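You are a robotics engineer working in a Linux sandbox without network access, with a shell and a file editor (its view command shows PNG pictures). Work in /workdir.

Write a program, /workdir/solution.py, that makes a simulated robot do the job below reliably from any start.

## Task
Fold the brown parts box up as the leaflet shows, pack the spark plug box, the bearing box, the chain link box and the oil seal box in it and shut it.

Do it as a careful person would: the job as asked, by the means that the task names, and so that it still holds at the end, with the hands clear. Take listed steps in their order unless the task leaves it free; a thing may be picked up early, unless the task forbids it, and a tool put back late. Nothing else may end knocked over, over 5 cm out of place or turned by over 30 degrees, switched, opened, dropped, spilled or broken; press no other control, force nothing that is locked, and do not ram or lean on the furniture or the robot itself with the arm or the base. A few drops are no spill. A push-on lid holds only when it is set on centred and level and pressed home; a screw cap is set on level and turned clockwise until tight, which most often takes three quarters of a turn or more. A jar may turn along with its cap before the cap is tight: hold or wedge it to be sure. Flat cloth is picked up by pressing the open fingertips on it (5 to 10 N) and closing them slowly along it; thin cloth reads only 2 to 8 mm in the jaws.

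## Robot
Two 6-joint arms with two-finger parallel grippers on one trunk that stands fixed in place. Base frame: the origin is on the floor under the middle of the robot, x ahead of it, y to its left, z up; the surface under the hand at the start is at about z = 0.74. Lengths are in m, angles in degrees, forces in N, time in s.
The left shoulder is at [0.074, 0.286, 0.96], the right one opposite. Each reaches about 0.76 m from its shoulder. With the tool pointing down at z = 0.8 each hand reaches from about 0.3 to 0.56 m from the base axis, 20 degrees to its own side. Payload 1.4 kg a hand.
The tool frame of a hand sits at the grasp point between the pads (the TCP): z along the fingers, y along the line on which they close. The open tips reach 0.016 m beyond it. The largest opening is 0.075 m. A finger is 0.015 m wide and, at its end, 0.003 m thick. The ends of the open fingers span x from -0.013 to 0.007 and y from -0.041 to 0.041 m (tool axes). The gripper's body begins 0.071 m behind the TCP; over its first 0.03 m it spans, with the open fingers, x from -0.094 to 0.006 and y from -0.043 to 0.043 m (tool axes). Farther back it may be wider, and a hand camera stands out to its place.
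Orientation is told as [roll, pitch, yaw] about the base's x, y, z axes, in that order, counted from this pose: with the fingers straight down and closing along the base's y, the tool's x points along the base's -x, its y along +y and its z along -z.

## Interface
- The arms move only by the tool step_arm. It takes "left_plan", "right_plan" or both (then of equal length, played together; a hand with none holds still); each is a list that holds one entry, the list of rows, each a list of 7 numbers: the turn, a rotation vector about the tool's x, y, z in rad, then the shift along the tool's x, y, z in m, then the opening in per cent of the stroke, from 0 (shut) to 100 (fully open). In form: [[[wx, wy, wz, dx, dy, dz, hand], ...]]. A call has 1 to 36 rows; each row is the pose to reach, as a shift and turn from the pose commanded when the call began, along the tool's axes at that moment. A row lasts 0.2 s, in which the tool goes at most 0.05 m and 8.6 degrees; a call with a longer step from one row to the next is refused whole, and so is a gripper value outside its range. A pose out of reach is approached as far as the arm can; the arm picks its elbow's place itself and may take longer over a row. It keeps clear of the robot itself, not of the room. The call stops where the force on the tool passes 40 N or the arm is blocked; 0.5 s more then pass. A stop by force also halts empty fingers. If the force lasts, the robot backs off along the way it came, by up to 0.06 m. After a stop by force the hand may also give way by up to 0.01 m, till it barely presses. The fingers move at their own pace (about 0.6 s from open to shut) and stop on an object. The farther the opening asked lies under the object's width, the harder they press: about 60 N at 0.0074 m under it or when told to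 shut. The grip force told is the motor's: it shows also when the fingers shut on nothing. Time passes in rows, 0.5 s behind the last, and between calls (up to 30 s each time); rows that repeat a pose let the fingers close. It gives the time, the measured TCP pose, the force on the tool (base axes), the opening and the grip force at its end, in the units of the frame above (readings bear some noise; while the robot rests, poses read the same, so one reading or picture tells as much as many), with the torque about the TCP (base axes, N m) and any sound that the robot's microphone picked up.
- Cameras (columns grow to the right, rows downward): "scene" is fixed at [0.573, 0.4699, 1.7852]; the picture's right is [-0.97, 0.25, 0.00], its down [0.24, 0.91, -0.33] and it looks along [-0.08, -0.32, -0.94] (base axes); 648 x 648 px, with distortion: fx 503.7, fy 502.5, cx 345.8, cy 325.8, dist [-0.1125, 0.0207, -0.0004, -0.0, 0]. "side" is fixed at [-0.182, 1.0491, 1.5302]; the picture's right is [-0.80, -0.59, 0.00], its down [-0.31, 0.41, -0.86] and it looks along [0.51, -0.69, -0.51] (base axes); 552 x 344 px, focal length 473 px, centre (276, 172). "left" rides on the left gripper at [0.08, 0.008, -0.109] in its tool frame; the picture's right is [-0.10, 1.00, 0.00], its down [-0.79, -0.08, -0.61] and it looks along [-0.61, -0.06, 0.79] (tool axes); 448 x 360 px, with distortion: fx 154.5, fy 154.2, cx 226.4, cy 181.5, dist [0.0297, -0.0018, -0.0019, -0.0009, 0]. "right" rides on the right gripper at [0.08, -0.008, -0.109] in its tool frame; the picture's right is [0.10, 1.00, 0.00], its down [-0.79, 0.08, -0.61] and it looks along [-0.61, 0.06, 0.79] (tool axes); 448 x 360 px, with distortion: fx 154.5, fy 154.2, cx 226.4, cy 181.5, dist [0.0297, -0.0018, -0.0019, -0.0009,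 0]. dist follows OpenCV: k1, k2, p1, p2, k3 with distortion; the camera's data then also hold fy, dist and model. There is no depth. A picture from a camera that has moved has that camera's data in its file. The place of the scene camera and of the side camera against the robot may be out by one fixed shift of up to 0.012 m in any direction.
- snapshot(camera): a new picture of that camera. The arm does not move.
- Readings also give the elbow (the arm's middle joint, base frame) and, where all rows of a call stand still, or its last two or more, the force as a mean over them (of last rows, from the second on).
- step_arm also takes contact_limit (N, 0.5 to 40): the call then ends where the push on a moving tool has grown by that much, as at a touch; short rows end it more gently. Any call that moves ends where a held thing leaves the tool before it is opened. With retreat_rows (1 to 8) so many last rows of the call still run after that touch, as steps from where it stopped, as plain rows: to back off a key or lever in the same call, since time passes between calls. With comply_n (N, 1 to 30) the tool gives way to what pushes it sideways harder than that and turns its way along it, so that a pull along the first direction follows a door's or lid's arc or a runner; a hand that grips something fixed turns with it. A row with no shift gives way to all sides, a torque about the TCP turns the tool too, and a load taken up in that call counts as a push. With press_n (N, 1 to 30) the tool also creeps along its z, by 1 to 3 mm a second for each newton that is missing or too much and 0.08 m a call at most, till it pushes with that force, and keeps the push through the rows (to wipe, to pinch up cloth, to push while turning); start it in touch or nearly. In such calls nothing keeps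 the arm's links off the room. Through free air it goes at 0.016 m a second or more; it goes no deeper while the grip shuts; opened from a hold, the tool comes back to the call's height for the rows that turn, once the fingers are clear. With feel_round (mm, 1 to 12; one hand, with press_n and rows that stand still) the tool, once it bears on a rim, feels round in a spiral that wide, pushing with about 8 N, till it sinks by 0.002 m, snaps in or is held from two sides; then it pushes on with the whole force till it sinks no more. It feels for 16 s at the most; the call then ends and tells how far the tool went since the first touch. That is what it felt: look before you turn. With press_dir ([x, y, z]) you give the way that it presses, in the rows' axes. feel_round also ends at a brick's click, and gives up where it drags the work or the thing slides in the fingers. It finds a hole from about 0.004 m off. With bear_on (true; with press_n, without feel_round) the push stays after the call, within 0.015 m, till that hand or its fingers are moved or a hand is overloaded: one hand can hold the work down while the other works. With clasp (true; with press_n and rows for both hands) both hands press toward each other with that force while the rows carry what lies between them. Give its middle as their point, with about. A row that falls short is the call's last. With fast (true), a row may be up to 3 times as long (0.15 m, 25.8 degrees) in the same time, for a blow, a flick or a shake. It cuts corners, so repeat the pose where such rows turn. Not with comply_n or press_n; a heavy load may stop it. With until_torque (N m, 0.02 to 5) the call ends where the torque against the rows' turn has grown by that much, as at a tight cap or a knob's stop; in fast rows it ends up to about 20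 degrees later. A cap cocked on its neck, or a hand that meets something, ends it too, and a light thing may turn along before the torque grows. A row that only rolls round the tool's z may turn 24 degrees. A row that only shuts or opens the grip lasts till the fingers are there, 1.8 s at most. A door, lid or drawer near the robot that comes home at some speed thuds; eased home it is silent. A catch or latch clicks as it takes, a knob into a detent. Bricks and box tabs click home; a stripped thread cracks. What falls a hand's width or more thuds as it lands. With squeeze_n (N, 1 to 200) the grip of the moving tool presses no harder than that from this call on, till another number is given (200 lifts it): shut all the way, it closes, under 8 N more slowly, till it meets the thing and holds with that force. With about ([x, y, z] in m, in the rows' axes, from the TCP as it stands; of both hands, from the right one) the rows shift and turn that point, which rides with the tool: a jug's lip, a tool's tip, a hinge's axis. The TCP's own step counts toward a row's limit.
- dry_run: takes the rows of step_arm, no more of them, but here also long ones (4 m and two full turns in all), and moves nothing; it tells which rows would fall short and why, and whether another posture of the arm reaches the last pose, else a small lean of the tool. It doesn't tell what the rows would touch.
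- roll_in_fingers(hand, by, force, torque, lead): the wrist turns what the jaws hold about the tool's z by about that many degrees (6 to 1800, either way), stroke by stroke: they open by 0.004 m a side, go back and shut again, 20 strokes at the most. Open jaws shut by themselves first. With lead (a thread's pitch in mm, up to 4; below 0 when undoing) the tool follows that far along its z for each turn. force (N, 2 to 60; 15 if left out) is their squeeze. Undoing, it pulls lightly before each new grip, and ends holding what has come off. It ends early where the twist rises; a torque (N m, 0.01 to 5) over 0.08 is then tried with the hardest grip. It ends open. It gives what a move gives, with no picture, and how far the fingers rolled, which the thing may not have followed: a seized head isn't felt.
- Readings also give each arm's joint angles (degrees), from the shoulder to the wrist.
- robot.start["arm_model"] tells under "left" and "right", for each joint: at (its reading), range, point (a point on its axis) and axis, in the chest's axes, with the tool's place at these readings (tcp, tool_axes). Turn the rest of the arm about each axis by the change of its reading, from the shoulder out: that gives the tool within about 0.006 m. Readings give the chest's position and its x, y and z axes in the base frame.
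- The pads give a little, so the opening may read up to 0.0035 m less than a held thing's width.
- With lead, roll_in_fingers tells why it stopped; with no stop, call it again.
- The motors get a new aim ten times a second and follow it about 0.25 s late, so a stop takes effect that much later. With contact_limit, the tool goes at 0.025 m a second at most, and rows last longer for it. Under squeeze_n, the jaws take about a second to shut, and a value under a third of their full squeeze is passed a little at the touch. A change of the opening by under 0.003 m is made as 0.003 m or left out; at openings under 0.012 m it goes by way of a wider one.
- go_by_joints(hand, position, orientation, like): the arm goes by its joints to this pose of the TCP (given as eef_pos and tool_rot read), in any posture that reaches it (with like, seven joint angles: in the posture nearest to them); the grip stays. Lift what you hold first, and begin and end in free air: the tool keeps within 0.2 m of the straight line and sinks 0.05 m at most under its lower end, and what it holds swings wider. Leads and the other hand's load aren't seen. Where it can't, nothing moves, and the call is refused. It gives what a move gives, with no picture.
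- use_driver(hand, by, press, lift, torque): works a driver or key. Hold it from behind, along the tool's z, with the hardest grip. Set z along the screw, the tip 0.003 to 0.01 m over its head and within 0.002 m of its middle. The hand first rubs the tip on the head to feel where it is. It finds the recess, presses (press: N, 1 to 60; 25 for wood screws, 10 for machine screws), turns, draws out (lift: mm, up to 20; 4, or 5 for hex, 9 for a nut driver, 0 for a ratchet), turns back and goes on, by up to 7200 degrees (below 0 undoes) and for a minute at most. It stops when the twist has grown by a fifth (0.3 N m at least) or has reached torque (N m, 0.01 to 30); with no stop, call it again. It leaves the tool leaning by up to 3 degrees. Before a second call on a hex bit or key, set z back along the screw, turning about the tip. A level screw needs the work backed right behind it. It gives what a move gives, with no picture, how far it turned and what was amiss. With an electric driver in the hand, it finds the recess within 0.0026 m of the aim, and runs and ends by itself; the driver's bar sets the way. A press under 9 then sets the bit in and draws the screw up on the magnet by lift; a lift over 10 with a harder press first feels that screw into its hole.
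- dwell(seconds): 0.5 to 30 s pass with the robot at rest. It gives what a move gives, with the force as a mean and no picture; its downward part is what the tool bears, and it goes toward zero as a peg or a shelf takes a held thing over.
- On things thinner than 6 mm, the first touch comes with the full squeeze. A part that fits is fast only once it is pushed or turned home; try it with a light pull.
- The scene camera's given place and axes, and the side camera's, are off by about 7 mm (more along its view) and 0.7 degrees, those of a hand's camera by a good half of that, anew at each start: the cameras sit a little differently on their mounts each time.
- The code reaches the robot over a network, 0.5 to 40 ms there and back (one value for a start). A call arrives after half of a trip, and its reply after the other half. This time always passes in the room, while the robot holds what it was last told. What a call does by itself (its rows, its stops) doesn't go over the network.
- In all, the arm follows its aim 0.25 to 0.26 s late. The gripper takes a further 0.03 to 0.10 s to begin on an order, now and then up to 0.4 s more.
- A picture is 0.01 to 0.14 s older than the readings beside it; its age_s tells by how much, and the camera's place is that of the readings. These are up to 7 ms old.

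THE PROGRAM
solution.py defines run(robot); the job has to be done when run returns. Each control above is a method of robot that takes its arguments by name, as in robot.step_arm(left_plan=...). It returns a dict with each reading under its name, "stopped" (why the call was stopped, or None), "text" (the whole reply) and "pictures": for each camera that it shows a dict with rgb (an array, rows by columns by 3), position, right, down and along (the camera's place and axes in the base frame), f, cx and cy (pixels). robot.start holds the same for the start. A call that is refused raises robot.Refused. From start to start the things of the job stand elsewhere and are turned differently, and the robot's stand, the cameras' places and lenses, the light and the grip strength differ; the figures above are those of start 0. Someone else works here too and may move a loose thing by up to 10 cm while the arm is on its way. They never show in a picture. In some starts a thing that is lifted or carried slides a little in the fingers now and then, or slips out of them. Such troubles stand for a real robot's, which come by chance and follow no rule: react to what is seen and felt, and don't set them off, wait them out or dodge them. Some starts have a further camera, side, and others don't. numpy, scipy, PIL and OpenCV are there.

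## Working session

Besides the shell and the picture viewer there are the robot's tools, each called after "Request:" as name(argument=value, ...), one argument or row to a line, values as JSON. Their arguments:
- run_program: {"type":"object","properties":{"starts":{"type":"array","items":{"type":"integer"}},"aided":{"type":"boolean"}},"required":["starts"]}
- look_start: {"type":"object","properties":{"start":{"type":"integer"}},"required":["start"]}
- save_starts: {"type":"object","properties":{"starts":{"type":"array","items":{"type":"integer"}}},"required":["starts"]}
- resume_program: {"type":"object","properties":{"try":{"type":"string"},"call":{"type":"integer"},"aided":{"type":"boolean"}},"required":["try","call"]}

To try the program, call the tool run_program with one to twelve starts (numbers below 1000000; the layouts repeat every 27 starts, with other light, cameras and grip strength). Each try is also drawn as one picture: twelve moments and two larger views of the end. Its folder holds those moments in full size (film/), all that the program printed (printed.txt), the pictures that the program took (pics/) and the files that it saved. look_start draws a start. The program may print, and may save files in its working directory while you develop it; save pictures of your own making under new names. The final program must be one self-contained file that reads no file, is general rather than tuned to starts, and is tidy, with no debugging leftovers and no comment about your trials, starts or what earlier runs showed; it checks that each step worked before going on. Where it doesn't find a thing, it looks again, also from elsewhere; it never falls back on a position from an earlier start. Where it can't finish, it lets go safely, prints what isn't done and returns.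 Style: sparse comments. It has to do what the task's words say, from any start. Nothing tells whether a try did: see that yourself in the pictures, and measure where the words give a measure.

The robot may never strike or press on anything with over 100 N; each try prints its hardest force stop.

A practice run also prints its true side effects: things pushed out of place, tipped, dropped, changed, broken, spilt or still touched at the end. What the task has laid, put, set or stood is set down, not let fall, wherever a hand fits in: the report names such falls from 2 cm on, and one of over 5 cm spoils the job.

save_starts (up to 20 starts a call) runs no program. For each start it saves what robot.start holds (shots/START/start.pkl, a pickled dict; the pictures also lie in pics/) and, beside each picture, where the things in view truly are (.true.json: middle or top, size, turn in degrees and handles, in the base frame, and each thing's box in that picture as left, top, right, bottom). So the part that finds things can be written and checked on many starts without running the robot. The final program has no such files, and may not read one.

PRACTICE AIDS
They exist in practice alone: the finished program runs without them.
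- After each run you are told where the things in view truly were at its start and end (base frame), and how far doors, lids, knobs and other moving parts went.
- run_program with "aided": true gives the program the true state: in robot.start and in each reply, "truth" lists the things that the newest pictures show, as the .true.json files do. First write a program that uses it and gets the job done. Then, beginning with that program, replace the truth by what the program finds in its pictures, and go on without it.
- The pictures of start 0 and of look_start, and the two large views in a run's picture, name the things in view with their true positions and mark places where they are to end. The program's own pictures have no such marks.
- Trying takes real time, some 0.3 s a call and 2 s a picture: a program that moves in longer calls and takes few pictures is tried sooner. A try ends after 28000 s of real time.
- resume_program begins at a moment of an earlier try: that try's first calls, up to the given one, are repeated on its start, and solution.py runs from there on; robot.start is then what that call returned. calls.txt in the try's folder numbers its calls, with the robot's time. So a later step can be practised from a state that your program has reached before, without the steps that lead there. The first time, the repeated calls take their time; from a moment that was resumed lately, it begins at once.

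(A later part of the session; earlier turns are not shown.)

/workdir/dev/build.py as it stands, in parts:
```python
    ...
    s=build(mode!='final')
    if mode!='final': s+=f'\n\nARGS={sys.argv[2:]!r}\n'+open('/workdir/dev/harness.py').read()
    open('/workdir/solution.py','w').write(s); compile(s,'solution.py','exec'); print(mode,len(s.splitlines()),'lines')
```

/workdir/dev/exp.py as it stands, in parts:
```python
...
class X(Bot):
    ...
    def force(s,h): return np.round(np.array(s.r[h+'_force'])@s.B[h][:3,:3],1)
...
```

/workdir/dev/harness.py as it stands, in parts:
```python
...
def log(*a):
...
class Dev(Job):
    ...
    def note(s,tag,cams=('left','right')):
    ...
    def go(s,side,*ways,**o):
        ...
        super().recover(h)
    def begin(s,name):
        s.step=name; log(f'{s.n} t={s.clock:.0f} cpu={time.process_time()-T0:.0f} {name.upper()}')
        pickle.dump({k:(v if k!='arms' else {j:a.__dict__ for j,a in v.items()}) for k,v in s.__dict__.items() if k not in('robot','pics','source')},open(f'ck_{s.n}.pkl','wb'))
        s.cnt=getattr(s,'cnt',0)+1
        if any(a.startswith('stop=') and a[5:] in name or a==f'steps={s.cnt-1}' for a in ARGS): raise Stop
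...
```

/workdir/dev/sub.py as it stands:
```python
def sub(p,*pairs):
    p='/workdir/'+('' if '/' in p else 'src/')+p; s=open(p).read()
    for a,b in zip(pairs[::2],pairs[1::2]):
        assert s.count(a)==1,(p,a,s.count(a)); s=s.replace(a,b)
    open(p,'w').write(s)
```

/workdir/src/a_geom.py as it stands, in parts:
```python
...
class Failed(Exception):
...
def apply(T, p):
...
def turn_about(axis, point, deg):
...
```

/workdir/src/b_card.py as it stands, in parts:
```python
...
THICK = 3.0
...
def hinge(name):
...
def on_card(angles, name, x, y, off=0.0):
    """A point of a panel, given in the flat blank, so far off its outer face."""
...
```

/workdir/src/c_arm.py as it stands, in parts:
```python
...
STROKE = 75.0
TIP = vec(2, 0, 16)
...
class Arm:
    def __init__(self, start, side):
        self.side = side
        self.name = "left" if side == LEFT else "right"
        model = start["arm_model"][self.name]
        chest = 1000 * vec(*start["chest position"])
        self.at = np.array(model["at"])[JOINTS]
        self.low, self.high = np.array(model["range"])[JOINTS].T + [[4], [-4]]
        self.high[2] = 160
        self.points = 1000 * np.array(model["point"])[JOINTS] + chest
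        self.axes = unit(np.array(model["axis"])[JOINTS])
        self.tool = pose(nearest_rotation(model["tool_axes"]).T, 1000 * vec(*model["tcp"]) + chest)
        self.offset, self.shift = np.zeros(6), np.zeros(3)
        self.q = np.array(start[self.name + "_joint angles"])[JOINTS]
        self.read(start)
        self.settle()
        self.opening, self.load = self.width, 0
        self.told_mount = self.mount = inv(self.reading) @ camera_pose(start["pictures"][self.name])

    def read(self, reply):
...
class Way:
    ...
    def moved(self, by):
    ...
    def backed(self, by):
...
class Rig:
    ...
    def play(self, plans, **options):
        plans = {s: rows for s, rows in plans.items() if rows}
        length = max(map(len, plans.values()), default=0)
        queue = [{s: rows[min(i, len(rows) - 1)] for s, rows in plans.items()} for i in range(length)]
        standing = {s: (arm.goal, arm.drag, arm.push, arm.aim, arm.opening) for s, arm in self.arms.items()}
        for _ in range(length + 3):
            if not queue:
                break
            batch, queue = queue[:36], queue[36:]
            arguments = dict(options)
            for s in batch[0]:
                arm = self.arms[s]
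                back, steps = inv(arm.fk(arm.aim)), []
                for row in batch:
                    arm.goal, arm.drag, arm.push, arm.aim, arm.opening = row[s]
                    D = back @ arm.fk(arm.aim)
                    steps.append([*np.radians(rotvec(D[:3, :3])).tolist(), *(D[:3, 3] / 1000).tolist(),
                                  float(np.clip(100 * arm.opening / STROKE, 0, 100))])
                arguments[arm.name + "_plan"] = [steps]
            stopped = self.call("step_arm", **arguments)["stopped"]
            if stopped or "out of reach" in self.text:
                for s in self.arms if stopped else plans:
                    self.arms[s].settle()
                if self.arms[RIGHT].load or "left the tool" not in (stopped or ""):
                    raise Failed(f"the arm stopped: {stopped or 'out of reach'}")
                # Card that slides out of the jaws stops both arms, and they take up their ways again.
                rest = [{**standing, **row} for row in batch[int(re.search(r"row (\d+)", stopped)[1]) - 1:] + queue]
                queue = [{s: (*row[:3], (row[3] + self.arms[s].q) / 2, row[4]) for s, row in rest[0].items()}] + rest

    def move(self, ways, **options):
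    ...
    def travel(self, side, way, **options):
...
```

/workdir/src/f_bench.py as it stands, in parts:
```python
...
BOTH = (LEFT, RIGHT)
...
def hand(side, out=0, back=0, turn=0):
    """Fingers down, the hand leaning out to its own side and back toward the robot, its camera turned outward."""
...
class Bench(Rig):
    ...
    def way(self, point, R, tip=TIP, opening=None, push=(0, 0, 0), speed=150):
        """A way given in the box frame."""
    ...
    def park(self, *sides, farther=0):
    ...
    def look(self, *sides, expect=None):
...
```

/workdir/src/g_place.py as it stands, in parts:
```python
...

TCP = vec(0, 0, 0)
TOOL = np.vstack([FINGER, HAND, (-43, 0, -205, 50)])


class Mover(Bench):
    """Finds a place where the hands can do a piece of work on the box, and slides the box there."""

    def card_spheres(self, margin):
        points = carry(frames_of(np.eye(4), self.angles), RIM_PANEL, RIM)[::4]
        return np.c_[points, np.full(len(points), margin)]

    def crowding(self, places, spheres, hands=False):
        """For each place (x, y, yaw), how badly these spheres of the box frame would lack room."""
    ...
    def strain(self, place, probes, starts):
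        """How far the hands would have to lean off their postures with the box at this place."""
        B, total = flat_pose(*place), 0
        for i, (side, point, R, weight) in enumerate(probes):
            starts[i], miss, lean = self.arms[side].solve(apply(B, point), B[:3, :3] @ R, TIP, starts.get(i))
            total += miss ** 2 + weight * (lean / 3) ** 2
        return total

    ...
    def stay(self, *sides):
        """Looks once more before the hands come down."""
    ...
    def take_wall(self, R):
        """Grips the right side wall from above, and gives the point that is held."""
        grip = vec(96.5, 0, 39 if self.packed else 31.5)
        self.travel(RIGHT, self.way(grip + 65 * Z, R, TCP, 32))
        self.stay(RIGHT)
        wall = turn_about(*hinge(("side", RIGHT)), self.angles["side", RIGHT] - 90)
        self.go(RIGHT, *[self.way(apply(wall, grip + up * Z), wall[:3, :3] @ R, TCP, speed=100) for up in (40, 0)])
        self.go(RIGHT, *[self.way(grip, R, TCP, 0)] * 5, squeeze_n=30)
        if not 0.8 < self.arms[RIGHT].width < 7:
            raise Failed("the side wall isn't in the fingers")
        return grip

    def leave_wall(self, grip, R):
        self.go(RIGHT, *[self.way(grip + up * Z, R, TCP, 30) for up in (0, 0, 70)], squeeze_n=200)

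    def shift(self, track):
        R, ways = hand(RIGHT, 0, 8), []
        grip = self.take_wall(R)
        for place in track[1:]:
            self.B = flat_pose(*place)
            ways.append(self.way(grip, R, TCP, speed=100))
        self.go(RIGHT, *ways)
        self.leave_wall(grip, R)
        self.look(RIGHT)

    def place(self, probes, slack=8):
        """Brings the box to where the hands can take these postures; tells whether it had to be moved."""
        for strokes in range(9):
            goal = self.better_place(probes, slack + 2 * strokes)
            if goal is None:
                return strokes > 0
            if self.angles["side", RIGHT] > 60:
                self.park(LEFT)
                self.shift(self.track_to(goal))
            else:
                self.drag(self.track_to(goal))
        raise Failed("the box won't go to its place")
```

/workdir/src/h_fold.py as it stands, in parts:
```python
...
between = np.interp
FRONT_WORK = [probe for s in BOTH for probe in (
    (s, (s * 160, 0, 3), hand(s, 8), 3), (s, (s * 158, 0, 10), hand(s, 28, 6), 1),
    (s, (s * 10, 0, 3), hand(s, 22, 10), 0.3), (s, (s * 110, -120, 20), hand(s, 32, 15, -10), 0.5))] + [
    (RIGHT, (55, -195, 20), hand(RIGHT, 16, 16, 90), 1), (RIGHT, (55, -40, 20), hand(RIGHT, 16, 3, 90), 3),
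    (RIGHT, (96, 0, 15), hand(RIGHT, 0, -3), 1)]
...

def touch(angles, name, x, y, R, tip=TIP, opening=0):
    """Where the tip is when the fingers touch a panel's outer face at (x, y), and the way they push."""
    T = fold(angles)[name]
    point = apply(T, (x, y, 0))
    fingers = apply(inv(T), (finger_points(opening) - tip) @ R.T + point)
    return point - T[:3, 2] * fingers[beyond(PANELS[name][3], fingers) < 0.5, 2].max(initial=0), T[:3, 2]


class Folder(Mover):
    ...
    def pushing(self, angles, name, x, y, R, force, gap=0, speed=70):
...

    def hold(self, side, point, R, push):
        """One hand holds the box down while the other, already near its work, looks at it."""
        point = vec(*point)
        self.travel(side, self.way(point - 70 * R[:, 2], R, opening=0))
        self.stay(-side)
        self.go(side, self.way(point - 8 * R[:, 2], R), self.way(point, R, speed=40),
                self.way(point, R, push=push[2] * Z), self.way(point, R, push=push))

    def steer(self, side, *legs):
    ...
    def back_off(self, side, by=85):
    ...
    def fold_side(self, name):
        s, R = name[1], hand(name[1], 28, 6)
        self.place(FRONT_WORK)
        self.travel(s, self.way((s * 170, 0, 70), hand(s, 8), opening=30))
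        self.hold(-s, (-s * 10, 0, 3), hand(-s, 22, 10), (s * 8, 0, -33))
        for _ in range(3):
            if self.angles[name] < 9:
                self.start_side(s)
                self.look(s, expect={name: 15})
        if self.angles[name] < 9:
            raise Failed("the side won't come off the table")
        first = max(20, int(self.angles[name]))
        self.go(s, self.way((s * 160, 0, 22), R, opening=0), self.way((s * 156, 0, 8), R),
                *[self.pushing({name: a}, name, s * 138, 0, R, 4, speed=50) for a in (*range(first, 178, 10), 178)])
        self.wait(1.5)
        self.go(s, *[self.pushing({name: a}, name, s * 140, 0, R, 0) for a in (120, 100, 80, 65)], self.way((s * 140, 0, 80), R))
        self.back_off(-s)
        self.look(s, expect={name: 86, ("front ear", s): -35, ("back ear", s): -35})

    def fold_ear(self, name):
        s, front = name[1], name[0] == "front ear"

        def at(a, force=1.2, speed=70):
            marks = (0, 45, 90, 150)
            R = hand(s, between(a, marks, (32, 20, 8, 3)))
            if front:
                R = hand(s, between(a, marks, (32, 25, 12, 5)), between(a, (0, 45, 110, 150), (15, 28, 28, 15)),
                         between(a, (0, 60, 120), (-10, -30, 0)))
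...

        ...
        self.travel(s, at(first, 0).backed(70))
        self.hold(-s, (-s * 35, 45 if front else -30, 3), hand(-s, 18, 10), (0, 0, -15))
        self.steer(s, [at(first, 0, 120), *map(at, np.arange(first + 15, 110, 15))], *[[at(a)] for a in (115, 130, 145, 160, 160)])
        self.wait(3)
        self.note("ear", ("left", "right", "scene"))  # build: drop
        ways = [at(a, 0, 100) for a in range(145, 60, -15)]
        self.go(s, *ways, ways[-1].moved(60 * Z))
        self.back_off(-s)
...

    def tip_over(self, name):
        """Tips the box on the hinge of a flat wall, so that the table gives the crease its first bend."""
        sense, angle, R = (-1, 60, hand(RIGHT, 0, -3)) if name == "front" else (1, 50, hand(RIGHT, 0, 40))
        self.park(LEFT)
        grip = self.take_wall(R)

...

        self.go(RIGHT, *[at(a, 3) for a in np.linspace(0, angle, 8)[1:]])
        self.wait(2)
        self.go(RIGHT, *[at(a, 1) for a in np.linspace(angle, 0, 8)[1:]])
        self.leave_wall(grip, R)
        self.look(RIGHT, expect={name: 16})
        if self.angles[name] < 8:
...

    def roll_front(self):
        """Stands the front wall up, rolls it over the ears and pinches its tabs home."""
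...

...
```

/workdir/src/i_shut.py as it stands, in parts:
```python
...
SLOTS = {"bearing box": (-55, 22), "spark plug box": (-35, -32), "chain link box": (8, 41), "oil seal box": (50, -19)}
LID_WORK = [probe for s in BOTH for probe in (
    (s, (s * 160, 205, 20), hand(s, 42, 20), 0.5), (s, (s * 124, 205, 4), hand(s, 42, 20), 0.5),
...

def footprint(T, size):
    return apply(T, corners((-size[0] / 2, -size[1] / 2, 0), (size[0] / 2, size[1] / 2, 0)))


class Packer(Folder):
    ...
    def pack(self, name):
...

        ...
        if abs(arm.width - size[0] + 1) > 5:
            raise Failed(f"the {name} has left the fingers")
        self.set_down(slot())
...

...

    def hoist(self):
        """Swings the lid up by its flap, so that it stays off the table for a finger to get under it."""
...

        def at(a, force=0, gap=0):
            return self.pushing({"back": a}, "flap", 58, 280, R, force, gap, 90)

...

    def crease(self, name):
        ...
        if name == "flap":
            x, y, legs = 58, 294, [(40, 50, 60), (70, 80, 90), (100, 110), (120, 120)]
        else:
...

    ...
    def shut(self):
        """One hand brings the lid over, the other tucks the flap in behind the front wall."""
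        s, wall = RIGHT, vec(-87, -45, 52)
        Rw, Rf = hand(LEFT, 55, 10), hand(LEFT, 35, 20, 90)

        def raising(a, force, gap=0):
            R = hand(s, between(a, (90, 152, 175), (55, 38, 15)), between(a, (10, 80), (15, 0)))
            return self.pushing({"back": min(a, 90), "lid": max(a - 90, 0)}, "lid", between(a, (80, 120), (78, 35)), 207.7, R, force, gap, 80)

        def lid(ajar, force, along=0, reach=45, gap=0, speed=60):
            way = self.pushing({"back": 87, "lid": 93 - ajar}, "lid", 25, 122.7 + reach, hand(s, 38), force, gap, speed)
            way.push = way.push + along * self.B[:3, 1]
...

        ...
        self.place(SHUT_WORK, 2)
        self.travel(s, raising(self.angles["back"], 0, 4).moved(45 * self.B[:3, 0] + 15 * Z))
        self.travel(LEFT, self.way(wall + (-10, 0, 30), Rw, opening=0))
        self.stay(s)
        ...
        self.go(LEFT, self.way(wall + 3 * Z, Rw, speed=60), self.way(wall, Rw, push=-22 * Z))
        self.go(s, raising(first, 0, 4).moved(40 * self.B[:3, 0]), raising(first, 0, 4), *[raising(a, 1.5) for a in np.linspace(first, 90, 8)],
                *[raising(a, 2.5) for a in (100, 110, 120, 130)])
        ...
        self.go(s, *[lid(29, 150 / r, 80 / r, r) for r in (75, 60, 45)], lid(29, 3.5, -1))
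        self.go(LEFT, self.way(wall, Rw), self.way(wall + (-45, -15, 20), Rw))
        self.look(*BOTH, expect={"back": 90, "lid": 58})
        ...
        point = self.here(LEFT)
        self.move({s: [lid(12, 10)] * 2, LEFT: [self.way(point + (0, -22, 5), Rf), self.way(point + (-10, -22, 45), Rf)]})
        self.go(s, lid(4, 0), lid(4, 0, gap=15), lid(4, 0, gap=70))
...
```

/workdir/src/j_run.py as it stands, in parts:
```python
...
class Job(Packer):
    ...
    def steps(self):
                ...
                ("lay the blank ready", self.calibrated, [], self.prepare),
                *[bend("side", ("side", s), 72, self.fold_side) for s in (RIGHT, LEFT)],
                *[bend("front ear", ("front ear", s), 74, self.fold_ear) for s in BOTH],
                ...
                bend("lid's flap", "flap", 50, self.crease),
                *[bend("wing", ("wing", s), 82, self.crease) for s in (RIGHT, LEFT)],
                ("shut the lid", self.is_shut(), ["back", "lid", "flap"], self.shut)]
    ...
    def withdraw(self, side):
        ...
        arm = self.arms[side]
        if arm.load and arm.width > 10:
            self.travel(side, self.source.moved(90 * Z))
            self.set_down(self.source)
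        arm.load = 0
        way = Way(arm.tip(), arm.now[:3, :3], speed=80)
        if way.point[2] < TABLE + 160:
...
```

```bash
cd /workdir && for s in 1 2 3 5 6 7 8 10 11 12; do echo "-- $s"; awk '/LOCK THE FRONT/{c++} c==1' runs/067_start$s/log.txt | awk '/PRESS THE FRONT/{exit} {print}' | grep -v 'LOCK\|inspect\|lean off\|route' | head -7 | sed -E 's/ (L|R)be=[-0-9/]*//g; s/ m .*//; s/err\([^)]*\)//; s/array//g' | cut -c1-150; done
```

```text
-- 1
 124 stay box(457,58,-86)  Ls=86/82 Lfe=89/89 Rs=84/82 Rfe=90/89
 132 tip_over box(466,68,-86)  front=28/23 Ls=86/84 Lfe=89/88 Rs=85/87 Rfe=90/88
 136 stay box(466,67,-86)  front=28/23 Ls=86/84 Lfe=89/88 Rs=87/87 Rfe=89/88
   # 147 ['heard: click, click'] [([-1.,  4., 28.]), ([-13., -10.,   9.])]
-- 2
 176 stay box(461,127,-88)  Ls=84/82 Lfe=87/87 Rs=84/82 Rfe=89/89
 184 tip_over box(467,137,-88)  front=23/20 Ls=85/83 Lfe=87/86 Rs=85/84 Rfe=88/88
 188 stay box(467,136,-88)  front=23/20 Ls=85/83 Lfe=87/86 Rs=85/84 Rfe=88/88
   gap 12 call 206
!! lock the front wall: the front wall's tabs haven't clicked home
-- 3
 168 stay box(456,83,-86)  Ls=86/82 Lfe=90/90 Rs=83/82 Rfe=91/90
 176 tip_over box(465,92,-87)  front=21/18 Ls=86/83 Lfe=90/89 Rs=83/86 Rfe=91/89
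 180 stay box(463,91,-87)  front=21/18 Ls=87/83 Lfe=90/89 Rs=85/86 Rfe=91/89
   # 192 ['heard: click, click'] [([ 1.,  2., 29.]), ([-11.,  -6.,  10.])]
-- 5
 133 stay box(465,224,-94)  Ls=86/82 Lfe=83/81 Rs=83/82 Rfe=95/91
 141 tip_over box(473,235,-96)  front=16/16 Ls=86/82 Lfe=82/81 Rs=82/75 Rfe=94/90
   gap 9 call 142
   gap -6 call 143
   # 143 ['left hand out of reach, approached as far as the arm can: row 8 (row 8: the arm would meet the other arm; short by 0.033
!! lock the front wall: the arm stopped: out of reach
   gap -6 call 144
-- 6
 124 stay box(468,115,-88)  Ls=85/82 Lfe=89/88 Rs=84/82 Rfe=88/88
 132 tip_over box(474,126,-89)  front=8/6 Ls=85/82 Lfe=89/87 Rs=85/83 Rfe=88/87
 136 stay box(474,124,-89)  front=7/6 Ls=85/82 Lfe=89/87 Rs=85/83 Rfe=88/87
!! lock the front wall: the right hand can't reach [408.  68. 835.]
-- 7
 165 stay box(463,146,-90)  Ls=86/82 Lfe=88/87 Rs=85/82 Rfe=88/87
 173 tip_over box(466,155,-90)  front=10/9 Ls=87/82 Lfe=88/86 Rs=85/82 Rfe=87/86
 177 stay box(466,155,-90)  front=10/9 Ls=87/82 Lfe=87/86 Rs=85/82 Rfe=87/86
   gap 4 call 195
   gap 2 call 196
!! lock the front wall: the front wall's tabs haven't clicked home
-- 8
 188 stay box(465,76,-82)  Ls=86/82 Lfe=91/90 Rs=84/82 Rfe=89/89
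 196 tip_over box(475,88,-82)  front=20/18 Ls=86/83 Lfe=90/89 Rs=85/86 Rfe=89/88
 200 stay box(474,87,-81)  front=20/18 Ls=86/83 Lfe=90/89 Rs=87/86 Rfe=90/88
   # 212 ['heard: click, click'] [([-0.,  4., 31.]), ([-12.,  -8.,  13.])]
-- 10
 124 stay box(480,123,-104)  Ls=82/82 Lfe=85/91 Rs=85/82 Rfe=88/88
 132 tip_over box(482,125,-105)  front=28/25 Ls=81/82 Lfe=86/90 Rs=85/86 Rfe=88/87
   gap -0 call 134
   # 134 ['left hand out of reach, approached as far as the arm can: row 11 (row 11: the arm would meet the other arm; short by 0.012
!! lock the front wall: the arm stopped: out of reach
   gap 3 call 135
   # 135 ['right hand out of reach, approached as far as the arm can: row 3 (row 3: the arm would meet the other arm; short by 0.016
-- 11
 196 stay box(455,13,-85)  Ls=85/82 Lfe=88/88 Rs=86/82 Rfe=89/88
 204 tip_over box(464,20,-85)  front=22/22 Ls=85/82 Lfe=88/87 Rs=85/87 Rfe=88/87
 208 stay box(463,20,-85)  front=23/22 Ls=86/82 Lfe=88/87 Rs=88/87 Rfe=88/87
   # 219 ['heard: click, click'] [([ 0.,  2., 29.]), ([-13.,  -6.,   8.])]
-- 12
 144 stay box(455,88,-96)  Ls=85/82 Lfe=89/88 Rs=84/82 Rfe=89/89
 152 tip_over box(465,97,-96)  front=22/22 Ls=85/82 Lfe=88/87 Rs=86/87 Rfe=88/88
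 156 stay box(466,96,-96)  front=22/22 Ls=85/82 Lfe=88/87 Rs=87/87 Rfe=88/88
   # 168 ['heard: click, click'] [([ 0.,  2., 28.]), ([-16.,  -4.,  11.])]
```

```bash
cd /workdir && grep -h -B2 'force on\|stopped:' runs/067_start*/log.txt | grep -v 'out of reach\|gap\|^--' | sed -E 's/ (L|R)be=[-0-9/]*//g; s/ m .*//; s/array//g' | cut -c1-330 | grep -B1 '#' | head -24; cat /tmp/t10.py
```

```text
   lean off 258 right 9
   # 260 ['stopped in row 5 (left hand): the force on the tool passed its limit at 40 N (the readings are from after the stop); the commanded pose is now the measured one'] [([-4.,  3., 11.]), ([-5., -8., -0.])]
--
 107 stay box(458,138,-90) err(2,6,0.4) Rs=88/86 Rfe=-38/-38
   # 108 ['stopped in row 12 (right hand): the force on the tool passed its limit at 44 N (the readings are from after the stop); the commanded pose is now the measured one'] [([-2., -1.,  1.]), ([ 1., -3.,  5.])]
--
 215 stay box(462,145,-90) err(2,6,-0.4) front=87/52 inner=0/53 Ls=87/88 Lfe=87/87 Rs=87/87 Rfe=87/87
   # 224 ['stopped in row 2 (left hand): the force on the tool passed its limit at 40 N (the readings are from after the stop); the commanded pose is now the measured one'] [([-3.,  1.,  9.]), ([7., 7., 4.])]
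--
276 t=441 cpu=61 PACK THE BEARING BOX
   # 282 ['stopped in row 3 (right hand): the held thing left the tool; the commanded pose is now the measured one'] [([-0.,  1., -1.]), ([-4., -1., -2.])]
!! pack the bearing box: the arm stopped: stopped in row 3 (right hand): the held thing left the tool; the commanded pose is now the measured one
   # 284 ['stopped in row 8 (right hand): the force on the tool passed its limit at 45 N (the readings are from after the stop); the commanded pose is now the measured one'] [([ 1., -0., -0.]), ([ 4., -0.,  4.])]
import sys; sys.path.insert(0,'/workdir/dev')
from vis import *
from j_run import *
L=pickle.load(open('/workdir/dev/layouts.pkl','rb'))
UP={('side',s):90 for s in BOTH}; UP.update({(k,s):90 for s in BOTH for k in('front ear','back ear')},front=90,top=90,inner=90)
for s in map(int,sys.argv[1:]):
    class Rb: start=pickle.load(open(f'/workdir/shots/{s}/start.pkl','rb'))
    b=Job.__new__(Job); Rig.__init__(b,Rb); l=L[s]; b.B=l['B']; b.angles={}; b.board,b.leaflet,b.rag,b.edge=l['board'],l['leaflet'],l['rag'],l['edge']
    b.items={n:r for n,r in l['items'].items() if r}; t=time.time(); o=[]
    for t_ in l['truth']:
        if t_['name']=='order board': b.board=flat_pose(*1000*vec(*t_['centre'][:2]),t_['yaw'])
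    def ph(P,A,m,tag,tr=0):
        b.angles=A; p=b.better_place(P,m)
        if p is None: o.append(f'{tag} stay'); p=(*b.B[:2,3],yaw_of(b.B))
        else:
            o.append(f'{tag}({p[0]:.0f},{p[1]:.0f},{p[2]:.0f})'); T=b.track_to(p); c=b.crowding(T[1:],b.card_spheres(0)).max()
            if c>0: o.append(f'LACK{c:.0f}')
        o.append(f's{b.strain(p,P,{}):.0f}'); b.B=flat_pose(*p)
    ph(FRONT_WORK,{},8,'front'); ph(BACK_WORK,UP,8,'back'); b.items={}; ph(LID_WORK,{**UP,'back':13},8,'lid'); ph(SHUT_WORK,{**UP,'back':13,'flap':64,('wing',1):90,('wing',-1):90},2,'shut')
    print(s,*o,round(time.time()-t),flush=True)
```

```bash
cd /workdir && PYTHONPATH=dev python - <<'E'
from sub import sub
sub('c_arm.py','self.high[2] = 160','self.low[2], self.high[2] = 24, 160')
sub('g_place.py','''TCP = vec(0, 0, 0)
''','''# The left hand leads, because the board with the small boxes is in the right one's way.
LEAD, HELP = LEFT, RIGHT
TCP = vec(0, 0, 0)
''','''        """Grips the right side wall from above, and gives the point that is held."""
        grip = vec(96.5, 0, 39 if self.packed else 31.5)
        self.travel(RIGHT, self.way(grip + 65 * Z, R, TCP, 32))
        self.stay(RIGHT)
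        wall = turn_about(*hinge(("side", RIGHT)), self.angles["side", RIGHT] - 90)
        self.go(RIGHT, *[self.way(apply(wall, grip + up * Z), wall[:3, :3] @ R, TCP, speed=100) for up in (40, 0)])
        self.go(RIGHT, *[self.way(grip, R, TCP, 0)] * 5, squeeze_n=30)
        if not 0.8 < self.arms[RIGHT].width < 7:''','''        """Grips a side wall from above, and gives the point that is held."""
        grip = vec(LEAD * 96.5, 0, 39 if self.packed else 31.5)
        self.park(HELP)
        self.travel(LEAD, self.way(grip + 65 * Z, R, TCP, 32))
        self.stay(LEAD)
        wall = turn_about(*hinge(("side", LEAD)), self.angles["side", LEAD] - 90)
        self.go(LEAD, *[self.way(apply(wall, grip + up * Z), wall[:3, :3] @ R, TCP, speed=100) for up in (40, 0)])
        self.go(LEAD, *[self.way(grip, R, TCP, 0)] * 5, squeeze_n=30)
        if not 0.8 < self.arms[LEAD].width < 7:''',
'self.go(RIGHT, *[self.way(grip + up * Z, R, TCP, 30)','self.go(LEAD, *[self.way(grip + up * Z, R, TCP, 30)',
'R, ways = hand(RIGHT, 0, 8), []','R, ways = hand(LEAD, 0, 8), []',
'''        self.go(RIGHT, *ways)
        self.leave_wall(grip, R)
        self.look(RIGHT)''','''        self.go(LEAD, *ways)
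        self.leave_wall(grip, R)
        self.look(LEAD)''','''            if self.angles["side", RIGHT] > 60:
                self.park(LEFT)
''','''            if self.angles["side", LEAD] > 60:
''','''        for i, (side, point, R, weight) in enumerate(probes):''','''        for i, (side, point, R, weight) in enumerate(probes):''',
'''class Mover(Bench):''','''def probes(sides, *postures):
    """Postures (x toward the hand's own side, y, z, its lean, weight) that a piece of work asks of these hands."""
    return [(s, (s * x, y, z), hand(s, *lean), weight) for s in sides for x, y, z, lean, weight in postures]


class Mover(Bench):''')
s=open('src/g_place.py').read()
a=s.index('class Mover'); s=s[:a]+s[a:].replace('probes','work'); open('src/g_place.py','w').write(s)

s=open('src/h_fold.py').read()
a,b=s.index('FRONT_WORK = ['),s.index('def touch(')
s=s[:a]+'''FRONT_WORK = [*probes(BOTH, (160, 0, 3, (8,), 3), (158, 0, 10, (28, 6), 1), (10, 0, 3, (22, 10), 0.3), (110, -120, 20, (32, 15, -10), 0.5)),
              *probes([LEAD], (55, -195, 20, (16, 16, 90), 1), (55, -40, 20, (16, 3, 90), 3), (55, -68, 10, (16, -14, 90), 1),
                      (96, 0, 15, (0, -3), 1)),
              *probes([HELP], (39, 22, 3, (23, 3, 30), 0.5))]
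BACK_WORK = [*probes(BOTH, (110, 125, 20, (32,), 0.5), (55, 80, 33, (8,), 0.5), (35, -30, 3, (18, 10), 0.3)),
             *probes([LEAD], (96, 0, 15, (0, 40), 1), (96, 35, 65, (0, -10), 1), (150, 205, 20, (48, 12), 0.3)),
             *probes([RIGHT], (-55, 22, 10, (20, 0, 90), 3), (-35, -32, 10, (20, 0, 90), 3))]


'''+s[b:]
open('src/h_fold.py','w').write(s)
sub('h_fold.py','''    def hold(self, side, point, R, push):
        """One hand holds the box down while the other, already near its work, looks at it."""
        point = vec(*point)
        self.travel(side, self.way(point - 70 * R[:, 2], R, opening=0))
        self.stay(-side)
        self.go(side, self.way(point - 8 * R[:, 2], R), self.way(point, R, speed=40),
                self.way(point, R, push=push[2] * Z), self.way(point, R, push=push))
''','''    def hold(self, side, spot, lean, force, inward=0):
        """One hand holds the box down while the other, already near its work, looks at it."""
        point, R = vec(side * spot[0], spot[1], THICK), hand(side, *lean)
        self.travel(side, self.way(point - 70 * R[:, 2], R, opening=0))
        self.stay(-side)
        self.go(side, self.way(point - 8 * R[:, 2], R), self.way(point, R, speed=40), self.way(point, R, push=-0.6 * force * Z))
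        down = np.clip(1.6 * force - self.arms[side].force[2], 0.6 * force, 1.3 * force)
        self.go(side, *[self.way(point, R, push=(-side * k * inward, 0, -down)) for k in (0, 1)])
''','self.hold(-s, (-s * 10, 0, 3), hand(-s, 22, 10), (s * 8, 0, -33))','self.hold(-s, (10, 0), (22, 10), 32, 8)',
'self.hold(-s, (-s * 35, 45 if front else -30, 3), hand(-s, 18, 10), (0, 0, -15))','self.hold(-s, (35, 45 if front else -30), (18, 10), 16)',
'''        self.note("ear", ("left", "right", "scene"))  # build: drop
''','''        self.note("ear", ("left" if s < 0 else "right",))  # build: drop
''',
'''(-1, 60, hand(RIGHT, 0, -3)) if name == "front" else (1, 50, hand(RIGHT, 0, 40))
        self.park(LEFT)
''','''(-1, 60, hand(LEAD, 0, -3)) if name == "front" else (1, 50, hand(LEAD, 0, 40))
''','self.go(RIGHT, *[at(a, 3)','self.go(LEAD, *[at(a, 3)','self.go(RIGHT, *[at(a, 1)','self.go(LEAD, *[at(a, 1)','self.look(RIGHT, expect={name: 16})','self.look(LEAD, expect={name: 16})')
s=open('src/h_fold.py').read()
a=s.index('    def roll_front(self):')
s=s[:a]+'''    def square_sides(self):
        """Pushes both sides upright, so that the ears lie level under the front wall's top."""
        def at(s, a, force=0):
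            return self.pushing({("side", s): a}, ("side", s), s * 138, 0, hand(s, 28, 6), force)

        for s in BOTH:
            self.travel(s, at(s, 62).moved(55 * Z))
        self.stay(*BOTH)
        self.move({s: [at(s, 62), at(s, 85, 1), *[at(s, 96, 3)] * 4, at(s, 66), at(s, 66).moved(55 * Z)] for s in BOTH})
        self.angles.update({("side", s): 88.0 for s in BOTH})

    def roll_front(self):
        """Stands the front wall up, rolls it over the ears and pinches its tabs home."""
        s, x, R = LEAD, LEAD * 55, hand(LEAD, 16, 3, 90)

        def fingertip(opening, which=1):
            return TIP + (0, which * np.sign(R[1, 1]) * (opening / 2 + 0.7), 0)

        def edge(a, force=3, off=0, up=0):
            R, down = hand(s, 16, between(a, (40, 90), (16, 3)), 90), between(a, (15, 90), (12, 18))
            point = on_card({**self.angles, "front": a}, "inner", x, -184) + down * R[:, 2] + (0, -off - 1.5 - 0.12 * down, up)
            return self.way(point, R, opening=0, push=force * vec(0, 1, cos(a)), speed=70)

        def over(a, force):
            top, opening = between(a, (0, 40, 90), (0, 26, 72)), min(60, 10 + a)
            point, normal = touch({"front": 88, "top": top, "inner": a - top}, "inner", x, -167.4, R, fingertip(opening), opening)
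            return self.way(point, R, fingertip(opening), opening, force * normal, 60)

        def astride(a, force=3, off=0, back=42, opening=STROKE):
            point = on_card({"front": a}, "front", x, -113, off)
            return self.way(point, hand(s, 16, back, 90), fingertip(opening, -1), opening, force * vec(0, sin(a), cos(a)), 70)

        def down(a):
            along, normal = vec(0, sin(a), cos(a)), vec(0, cos(a), -sin(a))
            point = (x, -65, 53) + 44 * along - 1.5 * normal
            opening = np.clip(point[1] + 79, 12, 60)
            return self.way(point, R, fingertip(opening), opening, 4 * normal + 3 * along, 50)

        self.place(FRONT_WORK, 40)
        if self.angles["front"] < 8:
            self.tip_over("front")
        self.square_sides()
        bent, first = self.angles["inner"] > 25, self.angles["front"]
        self.travel(s, astride(first, 0, 10).backed(60) if bent else edge(first, 0, 12, 55))
        self.hold(HELP, (39, 22), (23, 3, 30), 28)
        if bent:
            self.go(s, astride(first, 0, 10).backed(35), astride(first, 0, 10), *map(astride, np.linspace(first, 90, 5)),
                    astride(90, back=25, opening=58), astride(90, back=8, opening=48))
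        else:
            self.go(s, edge(first, 0, 12, 30), edge(first, 0, 12), *map(edge, np.linspace(first, 90, 9)))
            self.angles["front"] = 52.0
            self.go(s, *[over(a, 3) for a in (30, 45, 60, 60)])
            self.go(s, *[over(a, 4) for a in (75, 88, 88)], down(90))
        self.angles["inner"] = 52.0
        for leg in ((105,), (120, 135), (150, 160), (170, 180)):
            self.go(s, *map(down, leg))
            self.spoil("roll", leg)  # build: drop
        for rock in (0, -8, -13, -17, 0, 8, -8, -15, -20):
            self.go(s, *[self.way((x, -68.5, 10), rot(X, rock) @ R, opening=0)] * 4)
            if self.clicks > 1:
                break
        log("   rock", rock)  # build: drop
        self.go(s, *[self.way((x, -68.5, 10), R, opening=opening) for opening in (0, 0, 0, 30, 30)], self.way((x, -68, 95), R))
        self.back_off(HELP)
        if self.clicks < 2:
            raise Failed("the front wall's tabs haven't clicked home")

    def seat_front(self):
        s, R, top = LEAD, hand(LEAD, 8, -6), vec(LEAD * 20, -66.5, 55)
        self.fixed = {"front", "inner", *itertools.product(("side", "front ear"), BOTH)}
        self.angles.update(dict.fromkeys(self.fixed, 90.0))
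        self.park(HELP)
        self.travel(s, self.way(top + 45 * Z, R, opening=0))
        self.stay(s)
        self.go(s, self.way(top + 6 * Z, R), self.way(top, R, speed=40), *[self.way(top, R, push=-16 * Z)] * 2)
        self.back_off(s, 50)
        self.note("seated", ("left",))  # build: drop
        self.seated = True

    def raise_back(self):
        s, R = LEAD, hand(LEAD, 48, 12)

        def at(a, force, lid=0, gap=0):
            return self.pushing({"back": a, "lid": lid}, ("wing", s), s * 116, 212, R, force, gap, 100)

        self.place(BACK_WORK, 30)
        if self.angles["back"] < 8:
            self.tip_over("back")
        outward = s * self.B[:3, 0]
        self.travel(s, at(self.angles["back"], 0, gap=6).moved(40 * outward + 50 * Z))
        self.hold(HELP, (35, -35), (22, 15, 45), 18)
        first = self.angles["back"]
        under = at(first, 0, gap=6)
        self.go(s, under.moved(32 * outward), under, *[at(a, 2.5) for a in np.linspace(first, 90, 9)], at(90, 2.5, 8))
        self.look(s, expect={"back": 88, "lid": 6})
        raised = self.angles["back"] > 70
        ways = [at(a, 0) for a in (80, 65, 50, 35)]
        self.go(s, *ways, ways[-1].moved(45 * outward))
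        self.back_off(HELP)
        self.look(s, expect={"back": 35, "lid": 0})
        self.raised = raised
'''
open('src/h_fold.py','w').write(s)

s=open('src/i_shut.py').read()
a,b=s.index('LID_WORK = ['),s.index('def footprint(')
s=s[:a]+'''LID_WORK = [*probes(BOTH, (160, 205, 20, (42, 20), 0.5), (124, 205, 4, (42, 20), 0.5), (0, 175, 3, (28, 22), 0.5)),
            *probes([LEAD], (58, 294, 4, (55, 22), 0.5), (110, 294, 20, (55, 22), 0.5))]
SHUT_WORK = [*probes([LEAD], (118, 200, 15, (55, 15), 0.5), (25, 38, 78, (38,), 1)),
             *probes([HELP], (97, -45, 52, (55, 10), 1), (0, -100, 80, (35, 20, 90), 1))]


'''+s[b:]
a=s.index('    def hoist(self):')
t=s[a:].replace('RIGHT','LEAD').replace('LEFT','HELP')
s=s[:a]+t
open('src/i_shut.py','w').write(s)
sub('i_shut.py','hand(LEAD, 52, 15), self.B[:3, 0]','hand(LEAD, 52, 15), LEAD * self.B[:3, 0]','"flap", 58, 280','"flap", s * 58, 280',
'x, y, legs = 58, 294','x, y, legs = s * 58, 294','vec(-87, -45, 52)','vec(HELP * 87, -45, 52)','"lid", between(a, (80, 120), (78, 35))','"lid", s * between(a, (80, 120), (78, 35))',
'"lid", 25, 122.7','"lid", s * 25, 122.7','.moved(45 * self.B[:3, 0] + 15 * Z)','.moved(45 * s * self.B[:3, 0] + 15 * Z)','wall + (-10, 0, 30)','wall + (HELP * 10, 0, 30)',
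'.moved(40 * self.B[:3, 0])','.moved(40 * s * self.B[:3, 0])','wall + (-45, -15, 20)','wall + (HELP * 45, -15, 20)','point + (-10, -22, 45)','point + (HELP * 10, -22, 45)')
sub('j_run.py','self.fold_side) for s in (RIGHT, LEFT)]','self.fold_side) for s in (LEAD, HELP)]','self.crease) for s in (RIGHT, LEFT)]','self.crease) for s in (LEAD, HELP)]')
s=open('dev/harness.py').read()
s=s.replace("    def begin(s,name):","""    def spoil(s,what,arg=None):
        for a in ARGS:
            if a.startswith('spoil='+what) and a[6+len(what):] in str(arg) and a not in s.__dict__.setdefault('spoilt',[]): s.spoilt.append(a); raise Failed('spoilt on purpose')
    def begin(s,name):""")
open('dev/harness.py','w').write(s)
E
python /tmp/t10.py 0 1 2 3 4 5 6 7 8 9 10 11 12 13 > /tmp/o1 2>&1 & python /tmp/t10.py 14 15 16 17 18 19 20 21 22 23 24 25 26 > /tmp/o2 2>&1; wait; cat /tmp/o1 /tmp/o2
```

```text
0 front(460,28,-90) s0 back(385,-4,-80) s0 lid(325,-20,-90) s0 shut(370,-20,-90) s0 5
1 front(460,60,-90) s0 back(385,-4,-70) s6 lid(280,-4,-60) s1 shut(370,-4,-70) s0 6
2 front(475,124,-100) s0 back(370,76,-90) s0 lid(355,52,-80) s0 shut stay s0 5
3 front(460,84,-90) s0 back(370,52,-80) s0 lid(295,44,-90) s0 shut(370,44,-90) s0 5
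4 front(460,84,-90) s0 back(385,44,-90) s0 lid(355,28,-80) s0 shut stay s0 4
5 front(460,220,-100) s8 back(355,164,-90) s27 lid(310,140,-80) s0 shut(370,156,-80) s0 6
6 front(460,92,-90) s0 back(385,52,-90) s0 lid(295,68,-90) s0 shut(385,52,-90) s0 4
7 front(460,140,-90) s1 back(370,92,-90) s0 lid(325,100,-90) s0 shut(370,92,-90) s0 3
8 front(460,76,-90) s0 back(385,20,-90) s0 lid(325,20,-90) s0 shut(385,20,-90) s0 5
9 front(460,44,-90) s0 back(385,36,-90) s0 lid(370,-4,-80) s0 shut stay s0 4
10 front(460,108,-90) s0 back(370,60,-90) s0 lid(340,44,-80) s0 shut(370,60,-90) s0 4
11 front(460,4,-90) s0 back(385,-4,-90) s0 lid(325,-4,-90) s0 shut(385,-4,-90) s0 5
12 front(460,92,-90) s0 back(385,12,-90) s0 lid(325,12,-90) s0 shut(385,12,-90) s0 4
13 front(460,44,-90) s0 back(385,20,-90) s0 lid(370,-4,-80) s0 shut stay s0 5
14 front(460,20,-90) s0 back(385,-4,-90) s0 lid(325,-4,-90) s0 shut(385,-4,-90) s0 5
15 front(460,124,-90) s0 back(370,60,-90) s0 lid(325,68,-90) s0 shut(385,60,-90) s0 5
16 front(460,28,-90) s0 back(385,4,-90) s0 lid(370,-4,-80) s0 shut stay s0 4
17 front(460,100,-90) s0 back(385,76,-90) s0 lid(355,36,-80) s0 shut stay s0 4
18 front(460,12,-90) s0 back(385,-4,-90) s0 lid(370,-4,-80) s0 shut stay s0 5
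19 front(460,-4,-90) s0 back(385,-4,-90) s0 lid(325,-4,-90) s0 shut(385,-4,-90) s0 4
20 front(475,156,-100) s1 back(370,108,-90) s0 lid(340,100,-80) s0 shut(370,108,-90) s0 6
21 front(475,148,-100) s0 back(370,116,-90) s2 lid(355,116,-90) s8 shut stay s0 7
22 front(475,172,-100) s2 back(370,116,-90) s2 lid(325,92,-80) s0 shut(385,108,-90) s0 5
23 front(460,68,-90) s0 back(385,76,-70) s19 lid(310,-12,-60) s6 shut(370,-4,-80) s0 6
24 front(460,180,-90) s8 back(370,124,-90) s5 lid(340,108,-80) s0 shut(370,124,-90) s0 4
25 front(460,124,-90) s0 back(370,60,-90) s0 lid(355,44,-80) s0 shut stay s0 4
26 front(460,188,-90) s10 back(385,92,-70) s24 lid(325,140,-80) s0 shut(370,116,-90) s0 7
```

```bash
cd /workdir && PYTHONPATH=dev python - <<'E'
from sub import sub
sub('c_arm.py','''                if self.arms[RIGHT].load or "left the tool" not in (stopped or ""):
                    raise''','''                if "left the tool" not in (stopped or ""):
                    raise Failed(f"the arm stopped: {stopped or 'out of reach'}")
                if self.arms[RIGHT].load:
                    self.arms[RIGHT].load = 0
                    raise Failed("the small box has slipped out")
#X''')
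s=open('src/c_arm.py').read()
import re
s=re.sub(r'#X.*\n','',s); open('src/c_arm.py','w').write(s)
sub('i_shut.py','''            raise Failed(f"the {name} has left the fingers")''','''            arm.load = 0
            raise Failed(f"the {name} has left the fingers")''')
sub('j_run.py','if arm.load and arm.width > 10:','if arm.load:')
E
sed -n '/stopped = self.call/,/queue = \[{s: (\*row/p' src/c_arm.py; python dev/build.py dev
```

```text
            stopped = self.call("step_arm", **arguments)["stopped"]
            if stopped or "out of reach" in self.text:
                for s in self.arms if stopped else plans:
                    self.arms[s].settle()
                if "left the tool" not in (stopped or ""):
                    raise Failed(f"the arm stopped: {stopped or 'out of reach'}")
                if self.arms[RIGHT].load:
                    self.arms[RIGHT].load = 0
                    raise Failed("the small box has slipped out")
                # Card that slides out of the jaws stops both arms, and they take up their ways again.
                rest = [{**standing, **row} for row in batch[int(re.search(r"row (\d+)", stopped)[1]) - 1:] + queue]
                queue = [{s: (*row[:3], (row[3] + self.arms[s].q) / 2, row[4]) for s, row in rest[0].items()}] + rest
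dev 1890 lines
```

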